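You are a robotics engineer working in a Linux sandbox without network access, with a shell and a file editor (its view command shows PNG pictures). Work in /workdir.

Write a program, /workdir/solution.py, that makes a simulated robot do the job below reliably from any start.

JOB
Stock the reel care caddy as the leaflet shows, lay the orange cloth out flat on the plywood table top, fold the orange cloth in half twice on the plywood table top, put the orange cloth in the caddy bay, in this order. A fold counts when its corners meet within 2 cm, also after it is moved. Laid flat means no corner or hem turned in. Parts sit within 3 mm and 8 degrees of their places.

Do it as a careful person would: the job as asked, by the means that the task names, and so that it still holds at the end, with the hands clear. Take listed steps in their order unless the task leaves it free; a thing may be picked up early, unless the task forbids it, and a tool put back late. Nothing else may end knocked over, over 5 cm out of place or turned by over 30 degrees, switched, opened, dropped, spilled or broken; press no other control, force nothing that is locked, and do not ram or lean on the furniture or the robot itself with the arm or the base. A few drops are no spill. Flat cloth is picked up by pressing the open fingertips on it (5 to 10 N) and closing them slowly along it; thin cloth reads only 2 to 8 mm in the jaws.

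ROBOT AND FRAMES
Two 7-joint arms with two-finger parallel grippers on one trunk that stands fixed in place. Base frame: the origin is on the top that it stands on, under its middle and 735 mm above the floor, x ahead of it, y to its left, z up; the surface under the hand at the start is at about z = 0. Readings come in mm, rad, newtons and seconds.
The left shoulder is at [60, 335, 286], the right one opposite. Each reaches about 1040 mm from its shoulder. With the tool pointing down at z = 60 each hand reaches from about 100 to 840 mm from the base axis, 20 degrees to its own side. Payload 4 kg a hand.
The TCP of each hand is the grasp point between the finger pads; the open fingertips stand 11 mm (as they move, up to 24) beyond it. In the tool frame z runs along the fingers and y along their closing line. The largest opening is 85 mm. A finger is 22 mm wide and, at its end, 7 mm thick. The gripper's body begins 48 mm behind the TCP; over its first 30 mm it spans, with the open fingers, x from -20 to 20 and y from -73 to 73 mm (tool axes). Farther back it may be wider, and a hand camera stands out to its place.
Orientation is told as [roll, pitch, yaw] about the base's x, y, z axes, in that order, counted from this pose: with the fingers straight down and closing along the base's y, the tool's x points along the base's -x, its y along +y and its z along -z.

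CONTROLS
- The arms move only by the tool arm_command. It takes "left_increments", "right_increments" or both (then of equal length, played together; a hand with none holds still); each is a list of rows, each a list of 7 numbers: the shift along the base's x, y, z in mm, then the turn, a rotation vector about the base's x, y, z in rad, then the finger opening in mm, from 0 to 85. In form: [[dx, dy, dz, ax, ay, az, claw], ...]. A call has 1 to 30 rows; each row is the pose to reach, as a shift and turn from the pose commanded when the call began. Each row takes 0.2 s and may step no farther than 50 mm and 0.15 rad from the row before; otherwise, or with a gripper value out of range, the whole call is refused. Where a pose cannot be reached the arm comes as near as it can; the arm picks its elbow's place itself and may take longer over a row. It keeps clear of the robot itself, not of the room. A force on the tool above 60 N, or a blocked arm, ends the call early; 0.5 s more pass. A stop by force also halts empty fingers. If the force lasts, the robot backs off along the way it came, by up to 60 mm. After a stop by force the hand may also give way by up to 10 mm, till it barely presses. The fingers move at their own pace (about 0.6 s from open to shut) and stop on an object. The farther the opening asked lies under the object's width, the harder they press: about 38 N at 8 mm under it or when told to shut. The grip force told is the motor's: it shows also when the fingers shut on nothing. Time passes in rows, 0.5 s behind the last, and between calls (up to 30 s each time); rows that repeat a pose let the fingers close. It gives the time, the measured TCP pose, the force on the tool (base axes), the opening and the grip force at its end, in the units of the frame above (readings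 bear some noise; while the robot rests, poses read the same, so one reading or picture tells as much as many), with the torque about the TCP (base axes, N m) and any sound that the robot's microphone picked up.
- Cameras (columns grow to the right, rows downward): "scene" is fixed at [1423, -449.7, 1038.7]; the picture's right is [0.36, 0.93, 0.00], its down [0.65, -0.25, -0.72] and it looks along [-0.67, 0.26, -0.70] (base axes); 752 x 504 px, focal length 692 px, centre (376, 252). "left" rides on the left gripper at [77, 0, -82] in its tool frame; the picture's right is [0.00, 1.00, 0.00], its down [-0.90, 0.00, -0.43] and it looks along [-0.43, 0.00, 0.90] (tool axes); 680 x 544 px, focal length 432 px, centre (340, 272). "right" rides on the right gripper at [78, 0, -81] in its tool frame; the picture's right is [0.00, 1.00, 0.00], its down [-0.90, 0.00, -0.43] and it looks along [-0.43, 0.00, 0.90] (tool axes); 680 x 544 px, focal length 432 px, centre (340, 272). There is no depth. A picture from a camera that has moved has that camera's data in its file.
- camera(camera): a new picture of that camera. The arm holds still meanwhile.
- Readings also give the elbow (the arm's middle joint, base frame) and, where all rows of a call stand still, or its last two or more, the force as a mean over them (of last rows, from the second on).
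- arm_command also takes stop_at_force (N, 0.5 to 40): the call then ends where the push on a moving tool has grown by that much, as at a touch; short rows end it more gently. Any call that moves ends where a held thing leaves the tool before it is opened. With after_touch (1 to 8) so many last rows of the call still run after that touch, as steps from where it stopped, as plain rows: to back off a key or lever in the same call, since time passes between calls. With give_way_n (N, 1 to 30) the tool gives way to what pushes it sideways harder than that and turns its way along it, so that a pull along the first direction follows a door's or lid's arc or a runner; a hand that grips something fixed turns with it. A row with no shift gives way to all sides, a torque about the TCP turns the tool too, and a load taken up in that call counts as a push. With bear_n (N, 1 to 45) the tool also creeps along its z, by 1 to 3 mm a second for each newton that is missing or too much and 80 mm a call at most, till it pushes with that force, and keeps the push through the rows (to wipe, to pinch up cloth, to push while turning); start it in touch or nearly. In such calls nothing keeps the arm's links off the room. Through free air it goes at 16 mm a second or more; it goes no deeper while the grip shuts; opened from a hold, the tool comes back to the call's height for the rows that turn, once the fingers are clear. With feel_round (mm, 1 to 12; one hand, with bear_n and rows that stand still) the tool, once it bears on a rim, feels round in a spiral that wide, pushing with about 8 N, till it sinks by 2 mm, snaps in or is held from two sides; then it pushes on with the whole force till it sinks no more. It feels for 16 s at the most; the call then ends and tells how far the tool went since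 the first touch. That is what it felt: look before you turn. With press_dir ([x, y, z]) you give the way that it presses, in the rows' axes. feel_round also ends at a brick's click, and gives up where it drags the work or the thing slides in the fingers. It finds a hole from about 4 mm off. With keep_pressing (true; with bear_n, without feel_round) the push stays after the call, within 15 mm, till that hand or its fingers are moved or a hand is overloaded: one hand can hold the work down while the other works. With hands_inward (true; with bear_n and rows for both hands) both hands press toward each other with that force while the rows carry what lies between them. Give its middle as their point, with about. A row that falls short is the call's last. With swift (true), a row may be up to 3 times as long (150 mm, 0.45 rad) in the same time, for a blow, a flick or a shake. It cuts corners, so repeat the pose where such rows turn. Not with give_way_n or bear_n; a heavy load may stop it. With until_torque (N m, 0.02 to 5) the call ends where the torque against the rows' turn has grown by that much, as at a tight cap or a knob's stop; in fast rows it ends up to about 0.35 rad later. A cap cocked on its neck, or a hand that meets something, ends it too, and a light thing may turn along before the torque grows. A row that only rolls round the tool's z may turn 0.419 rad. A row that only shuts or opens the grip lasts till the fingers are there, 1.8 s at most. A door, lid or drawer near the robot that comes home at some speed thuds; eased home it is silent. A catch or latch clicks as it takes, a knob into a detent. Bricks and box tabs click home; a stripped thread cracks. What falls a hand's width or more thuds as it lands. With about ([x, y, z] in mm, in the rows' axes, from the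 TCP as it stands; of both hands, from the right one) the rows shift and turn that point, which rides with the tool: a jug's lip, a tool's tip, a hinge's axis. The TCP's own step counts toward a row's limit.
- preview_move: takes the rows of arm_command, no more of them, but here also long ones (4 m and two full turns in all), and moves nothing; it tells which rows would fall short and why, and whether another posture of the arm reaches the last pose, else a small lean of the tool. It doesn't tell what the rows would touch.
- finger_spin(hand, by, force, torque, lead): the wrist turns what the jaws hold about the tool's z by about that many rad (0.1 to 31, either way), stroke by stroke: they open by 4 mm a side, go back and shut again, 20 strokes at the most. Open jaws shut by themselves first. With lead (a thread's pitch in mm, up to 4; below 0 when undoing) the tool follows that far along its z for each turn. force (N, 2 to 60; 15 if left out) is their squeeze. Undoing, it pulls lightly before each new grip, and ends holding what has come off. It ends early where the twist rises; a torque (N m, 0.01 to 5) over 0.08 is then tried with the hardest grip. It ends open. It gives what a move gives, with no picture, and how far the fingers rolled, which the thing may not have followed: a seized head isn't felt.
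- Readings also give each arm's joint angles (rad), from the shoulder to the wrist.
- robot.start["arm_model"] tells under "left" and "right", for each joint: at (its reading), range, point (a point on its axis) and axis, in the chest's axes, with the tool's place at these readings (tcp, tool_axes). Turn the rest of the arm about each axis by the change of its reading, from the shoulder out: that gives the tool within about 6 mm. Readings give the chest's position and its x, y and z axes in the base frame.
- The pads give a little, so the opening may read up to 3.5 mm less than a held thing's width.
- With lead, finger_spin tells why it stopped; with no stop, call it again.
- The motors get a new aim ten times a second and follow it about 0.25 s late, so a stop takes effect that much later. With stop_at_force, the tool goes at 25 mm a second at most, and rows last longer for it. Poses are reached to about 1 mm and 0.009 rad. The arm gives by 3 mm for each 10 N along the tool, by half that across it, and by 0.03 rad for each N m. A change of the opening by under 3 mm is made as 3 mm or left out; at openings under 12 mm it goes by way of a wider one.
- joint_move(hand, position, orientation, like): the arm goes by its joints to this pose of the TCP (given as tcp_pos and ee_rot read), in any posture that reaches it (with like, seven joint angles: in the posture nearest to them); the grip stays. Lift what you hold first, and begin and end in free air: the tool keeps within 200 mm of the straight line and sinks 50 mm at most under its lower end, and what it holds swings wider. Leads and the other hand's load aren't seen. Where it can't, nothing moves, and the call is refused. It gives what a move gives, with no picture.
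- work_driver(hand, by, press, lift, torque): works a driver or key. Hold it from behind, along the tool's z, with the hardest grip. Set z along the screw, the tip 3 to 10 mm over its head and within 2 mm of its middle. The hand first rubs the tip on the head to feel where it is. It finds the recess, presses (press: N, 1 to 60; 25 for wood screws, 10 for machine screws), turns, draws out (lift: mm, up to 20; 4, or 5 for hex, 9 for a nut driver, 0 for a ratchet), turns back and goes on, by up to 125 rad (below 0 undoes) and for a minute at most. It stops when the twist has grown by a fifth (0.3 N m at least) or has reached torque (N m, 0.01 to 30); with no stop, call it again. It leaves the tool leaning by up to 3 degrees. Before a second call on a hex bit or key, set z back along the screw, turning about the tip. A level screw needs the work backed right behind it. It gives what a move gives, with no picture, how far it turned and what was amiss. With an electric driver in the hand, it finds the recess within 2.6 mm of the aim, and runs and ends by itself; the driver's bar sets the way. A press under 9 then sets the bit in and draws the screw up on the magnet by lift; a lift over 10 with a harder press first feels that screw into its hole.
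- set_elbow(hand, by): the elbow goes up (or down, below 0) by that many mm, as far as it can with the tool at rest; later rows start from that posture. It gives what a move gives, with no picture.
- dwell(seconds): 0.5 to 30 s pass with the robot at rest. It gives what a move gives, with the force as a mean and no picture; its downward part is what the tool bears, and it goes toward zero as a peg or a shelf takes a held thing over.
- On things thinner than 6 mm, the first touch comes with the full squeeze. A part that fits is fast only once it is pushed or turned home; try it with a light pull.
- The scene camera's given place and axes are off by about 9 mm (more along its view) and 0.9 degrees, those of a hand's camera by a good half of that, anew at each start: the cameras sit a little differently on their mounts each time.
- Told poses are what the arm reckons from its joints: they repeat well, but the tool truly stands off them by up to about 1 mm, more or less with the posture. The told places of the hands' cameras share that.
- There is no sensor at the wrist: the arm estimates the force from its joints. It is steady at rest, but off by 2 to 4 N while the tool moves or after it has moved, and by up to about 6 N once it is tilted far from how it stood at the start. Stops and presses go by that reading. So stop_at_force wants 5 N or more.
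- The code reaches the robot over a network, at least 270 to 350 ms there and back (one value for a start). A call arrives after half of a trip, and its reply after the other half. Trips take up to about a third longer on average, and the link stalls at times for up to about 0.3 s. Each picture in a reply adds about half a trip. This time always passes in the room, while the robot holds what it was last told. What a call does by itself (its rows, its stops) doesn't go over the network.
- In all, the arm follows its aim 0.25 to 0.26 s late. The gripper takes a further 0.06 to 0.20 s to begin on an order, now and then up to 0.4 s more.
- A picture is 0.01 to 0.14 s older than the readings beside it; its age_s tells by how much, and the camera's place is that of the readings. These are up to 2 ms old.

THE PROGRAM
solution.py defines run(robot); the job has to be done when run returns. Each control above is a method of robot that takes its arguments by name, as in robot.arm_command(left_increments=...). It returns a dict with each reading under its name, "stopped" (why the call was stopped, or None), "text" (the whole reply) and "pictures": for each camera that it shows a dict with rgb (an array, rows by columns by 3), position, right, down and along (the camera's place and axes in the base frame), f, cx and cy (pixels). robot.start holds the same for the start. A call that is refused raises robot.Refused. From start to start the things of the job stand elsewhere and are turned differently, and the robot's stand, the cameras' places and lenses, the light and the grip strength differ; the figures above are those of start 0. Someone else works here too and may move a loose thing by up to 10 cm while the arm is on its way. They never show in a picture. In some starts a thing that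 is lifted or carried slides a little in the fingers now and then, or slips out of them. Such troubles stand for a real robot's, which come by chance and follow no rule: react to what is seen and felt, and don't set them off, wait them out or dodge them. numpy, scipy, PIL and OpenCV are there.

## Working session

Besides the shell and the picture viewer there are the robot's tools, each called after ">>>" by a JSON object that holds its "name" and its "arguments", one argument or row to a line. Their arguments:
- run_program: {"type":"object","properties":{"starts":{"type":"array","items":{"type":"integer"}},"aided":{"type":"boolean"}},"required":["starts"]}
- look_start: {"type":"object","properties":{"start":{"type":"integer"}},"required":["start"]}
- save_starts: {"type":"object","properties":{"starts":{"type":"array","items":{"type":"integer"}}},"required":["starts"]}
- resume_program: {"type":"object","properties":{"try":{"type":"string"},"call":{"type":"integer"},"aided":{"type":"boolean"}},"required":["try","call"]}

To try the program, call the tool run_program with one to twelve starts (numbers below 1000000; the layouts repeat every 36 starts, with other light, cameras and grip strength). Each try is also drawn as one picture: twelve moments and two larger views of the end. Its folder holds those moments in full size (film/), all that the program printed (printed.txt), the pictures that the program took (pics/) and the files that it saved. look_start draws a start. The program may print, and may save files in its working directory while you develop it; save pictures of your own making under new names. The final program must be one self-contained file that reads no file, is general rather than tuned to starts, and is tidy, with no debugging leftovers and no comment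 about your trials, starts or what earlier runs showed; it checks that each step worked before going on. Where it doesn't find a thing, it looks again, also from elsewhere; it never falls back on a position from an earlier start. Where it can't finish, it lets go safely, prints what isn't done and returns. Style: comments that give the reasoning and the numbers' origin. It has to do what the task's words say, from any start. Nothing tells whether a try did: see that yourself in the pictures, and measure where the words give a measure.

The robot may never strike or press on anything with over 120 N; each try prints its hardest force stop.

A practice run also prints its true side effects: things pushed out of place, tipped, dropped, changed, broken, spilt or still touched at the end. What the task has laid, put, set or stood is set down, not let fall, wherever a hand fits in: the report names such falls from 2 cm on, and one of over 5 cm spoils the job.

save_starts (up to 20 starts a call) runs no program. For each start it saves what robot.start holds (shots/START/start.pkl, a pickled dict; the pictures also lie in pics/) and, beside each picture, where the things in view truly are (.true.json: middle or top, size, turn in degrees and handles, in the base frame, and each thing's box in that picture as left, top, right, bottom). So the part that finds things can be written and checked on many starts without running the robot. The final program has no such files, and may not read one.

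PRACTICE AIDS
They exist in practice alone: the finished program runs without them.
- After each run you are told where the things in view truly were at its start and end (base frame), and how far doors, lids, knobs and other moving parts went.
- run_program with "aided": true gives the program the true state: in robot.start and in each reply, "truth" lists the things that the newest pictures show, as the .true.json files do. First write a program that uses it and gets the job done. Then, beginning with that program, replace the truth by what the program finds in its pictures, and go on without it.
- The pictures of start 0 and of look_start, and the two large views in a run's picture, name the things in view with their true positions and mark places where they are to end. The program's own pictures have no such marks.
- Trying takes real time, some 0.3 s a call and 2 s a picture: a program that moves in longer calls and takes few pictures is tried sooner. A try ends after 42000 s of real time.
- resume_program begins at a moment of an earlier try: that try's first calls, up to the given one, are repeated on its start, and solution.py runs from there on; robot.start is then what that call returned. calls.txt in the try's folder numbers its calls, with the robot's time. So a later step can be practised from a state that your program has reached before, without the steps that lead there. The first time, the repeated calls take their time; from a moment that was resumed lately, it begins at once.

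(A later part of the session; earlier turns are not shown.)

```bash
cd /workdir; wc -l src/*; cat dev/build.sh; cat dev/dry2.py; cat dev/x8.py; cat dev/hook.py
```

```text
    80 src/10_head.py
    52 src/20_view.py
   181 src/25_arms.py
   136 src/30_caddy.py
   260 src/40_parts.py
   341 src/50_bench.py
   361 src/60_stock.py
   136 src/70_outline.py
   285 src/75_plan.py
   177 src/77_edge.py
   142 src/80_handling.py
   171 src/82_spread.py
   126 src/85_fold.py
    43 src/90_run.py
  2491 total
#!/bin/bash
# build.sh [dev experiment file]: without 'final', the dev harness is appended
cd /workdir
if [ "$1" == final ]; then cat src/*.py > solution.py; else cat src/*.py dev/hook.py $@ > solution.py; fi
python3 -c "import solution" && rm -rf __pycache__ && wc -l solution.py
"""dry2.py start...: the cloth pipeline against a mock robot and a kinematic cloth"""
exec(open('/workdir/dev/mock.py').read())
exec(open('/workdir/dev/maps.py').read().split('\n',1)[1])
exec(open('/workdir/src/90_run.py').read())
_rep=Mock.rep
def rep(s):
    r=_rep(s)
    for h in HANDS: r[h+'_elbow']=[0,0,900]; r[h+'_joint angles']=[0]*7; r[h+'_gripper_width']=max(s.w[h],4.5)
    return r
Mock.rep=rep
G={}
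def draw(q,c): poly(G['b'],G['im'],q,c,1)
def timed(owner,name):
    f=owner[name] if isinstance(owner,dict) else getattr(owner,name)
    def g(*a,**k):
        t=time.process_time(); c=G['m'].clock; r=f(*a,**k); print('  %s cpu %.1f sim %.0f'%(name,time.process_time()-t,G['m'].clock-c), '-> None' if r is None and name[0]!='_' else ''); return r
    owner.__setitem__(name,g) if isinstance(owner,dict) else setattr(owner,name,g)
def view_of_(self,spot,height,short=0.2):
    hand=nearer_hand(spot)
    for height in range(height,601,40):
        pose=overlook(hand,spot,height,short)
        if pose is not None and self.bench.clearance(hand,pose)>15 and self.alone(hand,pose): return None
    print('!! no view of',spot)
Handling.view_of=view_of_
def look(self,height=560):
    ol=polygon(np.array([at(p,2) for p in G['q']])); self.spot=ol.centre; self.view_of(self.spot,height); return ol
Handling.look=look
_ti=Outline.turned_in
def ti(self):
    r=_ti(self)
    if r==[] and G['spreads']<int(os.environ.get('N',1)): return [(self.quad()[0],unit(self.centre-self.quad()[0]),14)]
    return r
Outline.turned_in=ti
rng=np.random.default_rng(int(os.environ.get('SEED',0)))
def jitter(q,mm,rad): c=q.mean(0); return (q-c)@turn(rng.normal(0,rad)).T+c+at(rng.normal(0,mm,2),0)
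_lay=Spreading.lay
def lay(self,hold,way,lane):
    _lay(self,hold,way,lane); G['spreads']+=1; q=laid_quad(lane,SPREAD)
    if self.flipped: q[:2]+=lane.trail*45
    G['q']=jitter(q,6,0.04); draw(G['q'],(0,140,255)); print('  laid',lane,self.flipped, 'leans',[p[4:6] for p in hold.poses(*way[-1]).values()])
Spreading.lay=lay
_fp=fold_plan
def fold_plan(*a):
    G['plan']=r=_fp(*a); return r
_pinch=Handling.pinch
def pinch(self,poses,kind=Hold):
    r=_pinch(self,poses,kind); print('  pinch',list(poses.values()))
    if kind is RidgeHold: lane=G['plan'][1]; G['q']=jitter(laid_quad(lane,FOLD),3,0.02); draw(G['q'],(0,160,0)); print('  fold lane',lane)
    return r
Handling.pinch=pinch
_slide=Handling.slide
def slide(self,jobs):
    r=_slide(self,jobs)
    if r: G['q']=jitter(r[0],2.5,0.03); draw(G['q'],(255,0,255)); print('  slid to',r[0].mean(0),'turn %.2f'%r[1])
    return r
Handling.slide=slide
_sp=slide_plan
def slide_plan(b,jobs):
    r=_sp(b,jobs)
    if r: cv2.polylines(G['im'],[np.array([px(b,p[:3]) for p in r[1]])],False,(255,0,255),1); print('  slide',r[0],len(r[1]),'lean %.2f'%max(np.hypot(*p[4:6]) for p in r[1]))
    return r
_bf=Folding.by_the_faces
def bf(self,quads,then,th):
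    r=_bf(self,quads,then,th); q=G['q']
    if r:
        G['q']=rectangle(q[:2].mean(0)+axis_of(q)*SIDE/2,axis_of(q),SIDE/2,SIDE/2) if then is folding_over else to_base(self.bench.frame(),rectangle(at(BAY_MIDDLE-[77,0],0),toward(0),155,155)); draw(G['q'],(255,0,0))
    return r
Folding.by_the_faces=bf
_te=Folding.to_the_edge
def te(self,*a):
    r=_te(self,*a)
    if r: print('  clamp',r[1],'take',r[2][-1],'end',r[3][-1],'loose',self.loose); cv2.polylines(G['im'],[np.array([px(self.bench,p[:3]) for p in r[2]+r[3]+r[4]])],False,(0,0,0),1)
    return r
Folding.to_the_edge=te
_mv=Rig.move
def mv(self,ways,*a,**k):
    for h,w in ways.items():
        for q in w:
            if not can_take(h,q) and os.environ.get('V'): print('!! cannot take',h,q,sys._getframe(1).f_code.co_name,sys._getframe(2).f_code.co_name)
    return _mv(self,ways,*a,**k)
Rig.move=mv
for o,n in ((Folding,'__init__'),(Spreading,'spread_plans'),(Spreading,'drag'),(Spreading,'tidy'),(Folding,'first_fold'),(Folding,'second_fold'),(Folding,'stow'),(globals(),'fold_places'),(globals(),'fold_plan'),(globals(),'edge_places')): timed(o,n)
PATIENCE=900; ims=[]
for s in sys.argv[1:]:
    d='runs/009_start'+s; mount,b=state_of(d); b.edge=None; print('==',s,b.frame())
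    b.edge=to_base(b.frame(),(200,-400,0)),toward(b.frame()[2]+np.pi/2)
    G.update(spreads=0,b=b,im=canvas(b),m=Mock()); rig=Rig(G['m'])
    t=[x for x in pic_of(sorted(glob.glob(d+'/c*.pkl'))[-1])['truth'] if x['name']=='orange cloth']
    c=to_base(b.frame(),(370,-60,0)); G['q']=jitter(rectangle(c-toward(0)*110,toward(0),220,270),30,1.0); draw(G['q'],(80,80,80))
    steps=list(STEPS)
    try: put_cloth_away(rig,b,steps)
    except Trouble as e: print('TROUBLE',e)
    print('steps left',steps,'clock %.0f'%G['m'].clock,'calls',G['m'].n); ims.append(G['im'])
show(ims)
import json
def ev(kind, **k):
    print('EV', json.dumps(dict(kind=kind, n=PROXY.n, t=round(RIG.read['clock']), **k), default=lambda x: np.round(x, 2).tolist()))
def cloth_now():
    t = PROXY.truth.get('orange cloth') or {}
    return dict(own=t.get('own_corners'), open=t.get('lies_open'), top=t.get('top_z'))
class TimeUp(BaseException): pass
LIMIT = 1000
def wrapm(owner, name, after, before=None):
    f = owner[name] if isinstance(owner, dict) else getattr(owner, name)
    def g(*a, **k):
        if before: before(*a, **k)
        r = f(*a, **k)
        try: after(r, *a, **k)
        except Exception: traceback.print_exc(file=sys.stdout)
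        return r
    owner.__setitem__(name, g) if isinstance(owner, dict) else setattr(owner, name, g)
def in_time(*a, **k):
    if RIG.read['clock'] > LIMIT: raise TimeUp()
_ri = Rig.__init__
def _rinit(self, robot):
    global RIG
    RIG = self; _ri(self, robot)
Rig.__init__ = _rinit
wrapm(Handling, 'look', lambda ol, *a, **k: ev('look', area=ol.area / SIDE ** 2, whole=bool(ol.whole), quad=ol.quad()[:, :2], **cloth_now()))
def _plans(r, self, outline, flip):
    if r: c, poses, lane, way, over = r[0]; print("NOTE spread", round(c, 2), [(fingertip(q)[:2].round(), round(np.degrees(wrap(q[3] - Hold(poses).heading - np.pi / 2, np.pi)))) for q in poses.values()], lane, "over %.1f" % over)
wrapm(Spreading, 'spread_plans', _plans, in_time)
wrapm(Spreading, 'drag', lambda r, *a: print('NOTE drag'))
wrapm(Spreading, 'stretch', lambda r, s, hold: print('NOTE stretch', round(hold.span)))
wrapm(Spreading, 'sweep', lambda r, s, p, inward, short: print("NOTE sweep", p[:2].round(), short))
wrapm(Spreading, 'tidy', lambda r, *a: ev('tidied', says=bool(r.is_flat()), faults=[(f[0][:2], f[2]) for f in r.turned_in() or []], **cloth_now()))
wrapm(Handling, 'pinch', lambda r, s, poses, *a: print('NOTE pinch', bool(r), [round(RIG.width(h), 1) for h in poses], [q.round(2).tolist() for q in poses.values()]))
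wrapm(Handling, 'slide', lambda r, *a: print('NOTE slid', r and (r[0][:, :2].round().tolist(), round(r[1], 2))))
def _carried(r, s, hold, places, step=22.0):
    if isinstance(hold, RidgeHold) and step == 18:
        RIG.robot.camera(camera='scene'); ev('landed', lane=[*places[-1][0][:2], places[-1][1]], w=[RIG.width(h) for h in HANDS], **cloth_now())
wrapm(Handling, 'carry', _carried)
def _follow(s, ways, step):
    if len(ways) == 1 and step == 18: print('NOTE clamped', RIG.width(next(iter(ways))))
wrapm(Handling, 'follow', lambda *a: None, _follow)
wrapm(Spreading, 'spread', lambda r, s, ol, flip: print('NOTE laid', flip, s.flipped))
wrapm(Folding, 'to_the_edge', lambda r, s, *a: print('NOTE edge', r and (s.bench.overhang(r[0][:2]), r[1], r[2][-1], r[3][-1]), s.bench.edge))
wrapm(Folding, 'by_the_faces', lambda r, *a: print('NOTE faces', r))
wrapm(globals(), 'well_folded', lambda r, ol, L: ev('folded', ok=bool(r), L=L, excess=ol.excess(L, SIDE / 2), area=ol.area / SIDE ** 2, **cloth_now()))
wrapm(Folding, 'first_fold', lambda r, *a: ev('fold1', ok=bool(r)))
wrapm(Folding, 'second_fold', lambda r, *a: ev('fold2', ok=bool(r)))
wrapm(Folding, 'stow', lambda r, *a: ev('stowed', ok=bool(r), **cloth_now()))
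wrapm(Bench, 'follow_caddy', lambda r, *a: print('follow_caddy', r))
def dev_run(robot):
    rig, steps = Rig(robot), list(STEPS); bench = survey(rig); ev('surveyed')
    try: Stocking(rig, bench).stock(); ev('stocked')
    except Exception: traceback.print_exc(file=sys.stdout); ev('stockfail'); let_go_safely(rig)
    save_state(rig, bench)
    try: put_cloth_away(rig, bench, steps); ev('done')
    except TimeUp: ev('timeup')
    finally: save_state(rig, bench, 'state_end.pkl')
    travel_both(rig, bench, {hand: parking(hand) for hand in HANDS})


# ======================= dev harness
import sys, os, time, pickle, traceback
np.set_printoptions(precision=2, suppress=True, linewidth=200)
class _Proxy:
    def __init__(s, robot):
        s.r, s.start, s.Refused, s.n, s.np, s.t0 = robot, robot.start, robot.Refused, 0, 0, time.time(); s.truth = {}
        s.keep(robot.start)
    def keep(s, rep):
        for t in rep.get('truth') or []: s.truth[t['name']] = t
    def __getattr__(s, name):
        f = getattr(s.r, name)
        def call(**kw):
            s.n += 1
            try: rep = f(**kw)
            except s.Refused as e:
                print('  #REFUSED', name, e); s.n -= 1; raise
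            s.keep(rep)
            if name == 'camera':
                cam = kw['camera']; s.last = rep['pictures'][cam]; pic = dict(s.last); s.np += 1
                pic['truth'] = rep.get('truth'); pic['cam'] = cam; pic['read'] = {k: v for k, v in rep.items() if k not in ('pictures', 'truth')}
                pic['rgb'] = cv2.imencode('.jpg', np.ascontiguousarray(pic['rgb']), [1, 97, cv2.IMWRITE_JPEG_SAMPLING_FACTOR, 0x111111])[1]
                pickle.dump(pic, open('c%03d.pkl' % s.n, 'wb')); print('  #%d picture %s' % (s.n, cam))
            elif name != 'preview_move':
                hands = [h for h in HANDS if h + '_increments' in kw or kw.get('hand') == h] or []
                opts = {k: v for k, v in kw.items() if 'increments' not in k and k not in ('hand', 'position', 'orientation', 'like')}
                o = '  #%d %.0fs/%.0fr %s %s' % (s.n, rep.get('clock', 0), time.time() - s.t0, name if name != 'arm_command' else '', opts or '')
                for h in hands:
                    o += ' | %s %s F%s w%.1f g%.0f q3,5,6,7 %s ez%d' % (h[0], np.round(rep[h + '_tcp_pos'], 1), np.round(rep[h + '_force']).astype(int), rep[h + '_gripper_width'], rep[h + '_grip_force'], np.round(np.array(rep[h + '_joint angles'])[[2, 4, 5, 6]], 1), rep[h + '_elbow'][2])
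                if rep.get('stopped'): o += ' STOP: ' + rep['stopped'][:110]
                for l in rep.get('text', '').split('\n'):
                    if any(w in l.lower() for w in ('sound', 'heard', 'thud', 'short', 'felt', 'note')): o += ' TXT: ' + l[:160]
                print(o)
            return rep
        return call
_run = run
def run(robot):
    global PROXY
    out = sys.stdout; sys.stdout = open('log.txt', 'w', buffering=1); PROXY = _Proxy(robot)
    try: (dev_run if 'dev_run' in globals() else _run)(PROXY)
    except Exception:
        traceback.print_exc(file=sys.stdout); print(traceback.format_exc()[-300:], file=out)
    sys.stdout = out
def save_state(rig, bench, name='state.pkl'):
    pickle.dump(dict(mount=rig.mount, bench=vars(bench)), open(name, 'wb'))
def load_state(rig, path):
    d = pickle.load(open(path, 'rb')); rig.mount = d['mount']; bench = Bench(); vars(bench).update(d['bench']); return bench
_survey = survey
def survey(rig):
    bench = _survey(rig); save_state(rig, bench)
    print('survey', bench.caddy, bench.leaflet, rig.mount)
    return bench
def _show(x):
    if isinstance(x, Sighting): return 'S(%s %s %.2f)' % (np.round(x.foot, 1), np.round(x.axis, 2), x.score)
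    if isinstance(x, Part): return x.name
    if isinstance(x, (float, np.floating)): return '%.2f' % x
    if isinstance(x, (tuple, list)): return '(' + ', '.join(map(_show, x[:6])) + ')'
    if isinstance(x, np.ndarray): return str(np.round(x, 2)) if x.size < 13 else 'arr'
    if isinstance(x, (str, int, bool, np.bool_, type(None))): return str(x)
    return '.'
def trace(owner, name, args=True):
    f = owner[name] if isinstance(owner, dict) else getattr(owner, name)
    def g(*a, **k):
        t = time.process_time(); r = f(*a, **k)
        print('%s(%s) -> %s [%.1fs]' % (name, ', '.join(x for x in map(_show, a) if x not in ('.', 'arr')) if args else '', _show(r), time.process_time() - t)); return r
    owner.__setitem__(name, g) if isinstance(owner, dict) else setattr(owner, name, g)
for _n in ('find_in_grip', 'fit_freely', 'find_standing', 'find_lying', 'in_its_hole'): trace(globals(), _n)
for _n in ('take', 'insert', 'stand_at'): trace(Stocking, _n)
_fr = fit_rack
def fit_rack(view, pose, free_height=False):
    r = _fr(view, pose, free_height); print('fit_rack %.2f' % r[0], np.round((r[1] - pose) * [1, 1, 100], 2)); return r
```

```bash
cd /workdir; cat src/10_head.py src/20_view.py src/25_arms.py
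```

```text
"""Stock the reel care caddy, spread the orange cloth, fold it twice and lay it in the bay.

Lengths are in mm and angles in rad unless a name says degrees. Caddy coordinates are
(u, v, z): from the caddy's middle, u along the rack toward its smallest hole, v toward
the rack and the leaflet behind it, z up from the table.
"""
import contextlib
import functools
import itertools
from collections import namedtuple

import cv2
import numpy as np
from scipy.ndimage import (binary_fill_holes, distance_transform_edt, gaussian_filter1d,
                           map_coordinates, maximum_filter1d)
from scipy.optimize import least_squares, minimize
from scipy.spatial.transform import Rotation as Rot

UP = np.array([0.0, 0.0, 1.0])
HANDS = ("left", "right")


class Trouble(Exception):
    """A step can't be finished; the text says what is missing."""


def unit(v):
    v = np.asarray(v, float)
    return v / np.maximum(np.linalg.norm(v, axis=-1, keepdims=True), 1e-9)


def dist(a, b):
    return float(np.linalg.norm(np.asarray(a, float) - np.asarray(b, float)))


def at(p, z):
    """The point over p at the height z."""
    return np.array([p[0], p[1], z], float)


def heading(v):
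    return float(np.arctan2(v[1], v[0]))


def toward(angle):
    return np.array([np.cos(angle), np.sin(angle), 0.0])


def wrap(angle, period=2 * np.pi):
    return (angle + period / 2) % period - period / 2


def turn(angle):
    c, s = np.cos(angle), np.sin(angle)
    return np.array([[c, -s, 0.0], [s, c, 0.0], [0.0, 0.0, 1.0]])


def to_base(pose, points):
    """Points of a frame that lies at pose (x, y, yaw) on the table, in the base frame."""
    return np.asarray(points, float) @ turn(pose[2]).T + at(pose, 0)


def from_base(pose, points):
    return (np.asarray(points, float) - at(pose, 0)) @ turn(pose[2])


def fit_line(points):
    """Middle, direction (from the first point to the last) and scatter of the points."""
    middle = points.mean(0)
    _, spread, axes = np.linalg.svd(points - middle, full_matrices=False)
    return (middle, axes[0] * np.sign(axes[0] @ (points[-1] - points[0])),
            spread[1] / np.sqrt(len(points)))


def grid(centre, half, step, z):
    """Level grid of points: rows run along y, columns along x."""
    x, y = np.meshgrid(*(np.arange(-h, h + step / 2, step) for h in half))
    return np.stack([x + centre[0], y + centre[1], np.full(x.shape, float(z))], -1)


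# ---------------------------------------------------------------------------- pictures

class View:
    """One picture of a hand camera. mount (shift, turn) corrects the camera's told place."""

    def __init__(self, picture, mount):
        self.rgb, self.f = picture["rgb"], picture["f"]
        self.middle = np.array([picture["cx"], picture["cy"]]) - 0.5
        axes = np.column_stack([picture[k] for k in ("right", "down", "along")])
        self.told = np.array(picture["position"], float), Rot.from_matrix(axes).as_matrix()
        self.place(mount)
        # In logarithms, light and colour cast are offsets and drop out of differences.
        self.log = np.log(cv2.GaussianBlur(self.rgb.astype(np.float32), (0, 0), 0.8) + 6)
        self.grey = self.log.mean(2)
        self.slopes = [cv2.Sobel(self.log, cv2.CV_32F, *order) / 8 for order in ((1, 0), (0, 1))]

    def place(self, mount):
        p, R = self.told
        self.p, self.R = p + R @ mount[:3], R @ Rot.from_rotvec(mount[3:]).as_matrix()
        return self

    def project(self, points):
        q = (np.asarray(points, float) - self.p) @ self.R
        return self.middle + self.f * q[..., :2] / np.maximum(q[..., 2:], 1e-3)

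    def on_level(self, pixels, z):
        """Where the rays through these pixels meet the level z."""
        flat = (np.asarray(pixels, float) - self.middle) / self.f
        ray = np.concatenate([flat, np.ones(flat.shape[:-1] + (1,))], -1) @ self.R.T
        return self.p + ray * (z - self.p[2]) / ray[..., 2:]

    def sees(self, pixels):
        """False outside the picture and behind the wide-open fingers and the palm."""
        u, v = pixels[..., 0], pixels[..., 1]
        height, width = self.grey.shape
        side, low = np.abs(u - self.middle[0]) / self.f, (v - self.middle[1]) / self.f
        fingers = (low > 0.07) & (side > 0.24) & (side < 0.43 + low) | (low > 0.58)
        return (u > 3) & (u < width - 4) & (v > 3) & (v < height - 4) & ~fingers

    def sample(self, image, pixels):
        flat = pixels.reshape(-1, 2).astype(np.float32)
        rows = np.resize(flat, (len(flat) // 1000 + 1, 1000, 2))   # remap wants a table
        out = cv2.remap(image, rows, None, cv2.INTER_LINEAR, borderMode=cv2.BORDER_REPLICATE)
        out = out.reshape((-1,) + image.shape[2:])[:len(flat)]
        return out.reshape(pixels.shape[:-1] + image.shape[2:])

    def tones(self, reference):
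        """Red over green, green over blue and brightness, each against a reference colour."""
        r, g, b = cv2.split(self.log - reference.astype(np.float32))
        return cv2.merge([r - g, g - b, (r + g + b) / 3])


# ---------------------------------------------------------------------------- the arms

# A pose is [x, y, z, facing, lean x, lean y, opening]: facing is the heading of the tool's
# x (the camera's side), lean the way and the angle that the fingers point off plumb.
SHOULDER = {"left": np.array([60.0, 335.0, 286.0]), "right": np.array([60.0, -335.0, 286.0])}
WRIST_BACK = 310.0      # from the TCP back to the wrist's centre, by the arm model
LONGEST = 712.0         # shoulder to wrist; the straight arm has 735 and is singular there
SHORTEST = 255.0        # the elbow's limit allows 243
CAMERA, CAMERA_PITCH = np.array([77.5, 0.0, -81.5]), 0.445
WIDE = 85.0
DOWN_AXES = np.diag([-1.0, 1.0, -1.0])   # the tool's axes at roll = pitch = yaw = 0


def pose_at(p, facing, lean=(0, 0), opening=WIDE):
    return np.array([p[0], p[1], p[2], facing, lean[0], lean[1], opening], float)


def changed(pose, z=None, opening=None, by=(0, 0, 0)):
    pose = pose + [*by, 0, 0, 0, 0]
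    pose[2] = pose[2] if z is None else z
    pose[6] = pose[6] if opening is None else opening
    return pose


def leaning(pose):
    return cv2.Rodrigues(np.array([pose[5], -pose[4], 0.0]))[0]


def axes_of(pose):
    c, s = np.cos(pose[3]), np.sin(pose[3])
    return leaning(pose) @ np.array([[c, s, 0.0], [s, -c, 0.0], [0.0, 0.0, -1.0]])


def pose_of(p, R, opening):
    """The pose that has the tool's axes R."""
    pose = pose_at(p, 0, unit(R[:2, 2]) * np.arccos(np.clip(-R[2, 2], -1, 1)), opening)
    pose[3] = heading(leaning(pose).T @ R[:, 0])
    return pose


def wrist_of(pose):
    return pose[:3] - WRIST_BACK * axes_of(pose)[:, 2]


def tip_drop(pose):
    """How far the fingertips' lowest corner lies under the TCP; they advance as they close."""
    x, y, z = axes_of(pose)[2]
    return -z * (24 - 13 * (max(pose[6] - 10, 0) / 75) ** 2) + 11 * abs(x) + (pose[6] / 2 + 7) * abs(y)


def outward(hand, p):
    """Level direction from the hand's shoulder to the point."""
    return unit(at(p[:3] - SHOULDER[hand], 0))


def least_lean(hand, p, way):
    """The least lean toward way that keeps the wrist in reach (cosine rule); inf if none does."""
    d = p[:3] - SHOULDER[hand]
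    need = (d @ d + WRIST_BACK ** 2 - LONGEST ** 2) / (2 * WRIST_BACK)
    most = np.hypot(d @ way, d[2])
    if need > most:
        return np.inf
    return max(0.0, np.arcsin(max(need / most, -1.0)) - np.arctan2(-d[2], d @ way))


def reaching(hand, pose):
    """The pose, leaning away from the shoulder by as much more as the arm needs to get there."""
    way = outward(hand, pose)
    for extra in np.arange(0, 1.3, 0.02):
        tried = pose + [0, 0, 0, 0, *(extra * way[:2]), 0]
        if dist(wrist_of(tried), SHOULDER[hand]) <= LONGEST + 0.5:
            break
    return tried


def unwound(hand, poses):
    """The poses with their facings counted from the far side: the last joint has its stop where
    the camera faces the shoulder, so the hand must never turn past there."""
    poses = np.array(poses)
    out = np.array([heading(outward(hand, pose)) for pose in poses])
    poses[:, 3] = out + wrap(poses[:, 3] - out)
    return poses


def parking(hand):
    """High, off the other hand's ground, and so far out that the upper arm isn't upright: there
    the first and third joints line up and drift against each other."""
    point = SHOULDER[hand] + {"left": (440, 65, 164), "right": (350, -270, 164)}[hand]
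    return pose_at(point, heading(outward(hand, point)))


class Rig:
    """Both arms and their cameras, moved by absolute poses."""

    def __init__(self, robot):
        self.robot, self.read = robot, robot.start
        self.opening = dict.fromkeys(HANDS, WIDE)
        self.mount = {hand: np.zeros(6) for hand in HANDS}

    def width(self, hand):
        return self.read[hand + "_gripper_width"]

    def force(self, hand):
        return np.array(self.read[hand + "_force"], float)

    def pose(self, hand):
        R = Rot.from_euler("xyz", self.read[hand + "_ee_rot"]).as_matrix() @ DOWN_AXES
        return pose_of(self.read[hand + "_tcp_pos"], R, self.opening[hand])

    def note(self, reply):
        self.read = {**self.read, **reply}
        return reply["stopped"]

    def move(self, ways, step=45.0, **options):
        """Pass through each hand's poses, in step with the other; gives why it stopped."""
        # One more row at the end lets the arm come to rest before it is read.
        knots = {hand: unwound(hand, [self.pose(hand), *way, way[-1]]) for hand, way in ways.items()}
        counts = 1
        for knot in knots.values():
            change = np.diff(knot, axis=0)
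            angle = np.abs(change[:, 3]) + np.linalg.norm(change[:, 4:6], axis=1)
            shift = np.linalg.norm(change[:, :3], axis=1)
            counts = np.maximum(counts, np.ceil(np.maximum(shift / step, angle / 0.13)))
        rows = {hand: [changed(a + (b - a) * (k + 1) / n, opening=b[6])
                       for a, b, n in zip(knot, knot[1:], counts) for k in range(int(n))]
                for hand, knot in knots.items()}
        for first in range(0, int(counts.sum()), 30):
            call, openings = {}, dict(self.opening)
            for hand, poses in rows.items():
                now, poses = self.pose(hand), poses[first:first + 30]
                call[hand + "_increments"] = [
                    [*(pose[:3] - now[:3]).tolist(),
                     *Rot.from_matrix(axes_of(pose) @ axes_of(now).T).as_rotvec().tolist(),
                     float(pose[6])] for pose in poses]
                self.opening[hand] = poses[-1][6]
            try:
                stopped = self.note(self.robot.arm_command(**call, **options))
            except self.robot.Refused as refusal:   # the call before has fallen short
                self.opening = openings
                return str(refusal)
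            if stopped:
                return stopped
        return None

    def go(self, hand, *poses, **options):
        return self.move({hand: poses}, **options)

    def feel_down(self, hand, pose, force):
        """Go to the pose till something is touched; True if it was reached."""
        # The force is reckoned from the joints and jumps at times: a real touch stops it twice.
        return not (self.go(hand, pose, stop_at_force=force)
                    and (self.force(hand)[2] > 5 or self.go(hand, pose, stop_at_force=force)))

    def unwind(self, hand):
        """Park by the joints, with the elbow up and the wrist in the middle of its range."""
        pose = parking(hand)
        angles = Rot.from_matrix(axes_of(pose) @ DOWN_AXES).as_euler("xyz")
        # It is refused while the other arm is in the way.
        with contextlib.suppress(self.robot.Refused):
            self.note(self.robot.joint_move(hand=hand, position=pose[:3].tolist(),
                                            orientation=angles.tolist(),
                                            like=[-pose[3], 0.35, 0, 1.0, 0, 1.8, 0]))

    def raise_elbow(self, hand):
        """Swing the elbow back up if it has strayed by over 20 degrees to the side."""
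        line = unit(wrist_of(self.pose(hand)) - SHOULDER[hand])
        across, upper = unit(np.cross(UP, line)), self.read[hand + "_elbow"] - SHOULDER[hand]
        aside, up = upper @ across, upper @ np.cross(line, across)
        if abs(aside) > max(0.36 * up, 45):
            with contextlib.suppress(self.robot.Refused):
                self.note(self.robot.set_elbow(hand=hand, by=float(np.hypot(aside, up) - up)))

    def wait(self, seconds):
        self.note(self.robot.dwell(seconds=seconds))

    def look(self, hand):
        reply = self.robot.camera(camera=hand)
        self.note(reply)
        return View(reply["pictures"][hand], self.mount[hand])
```

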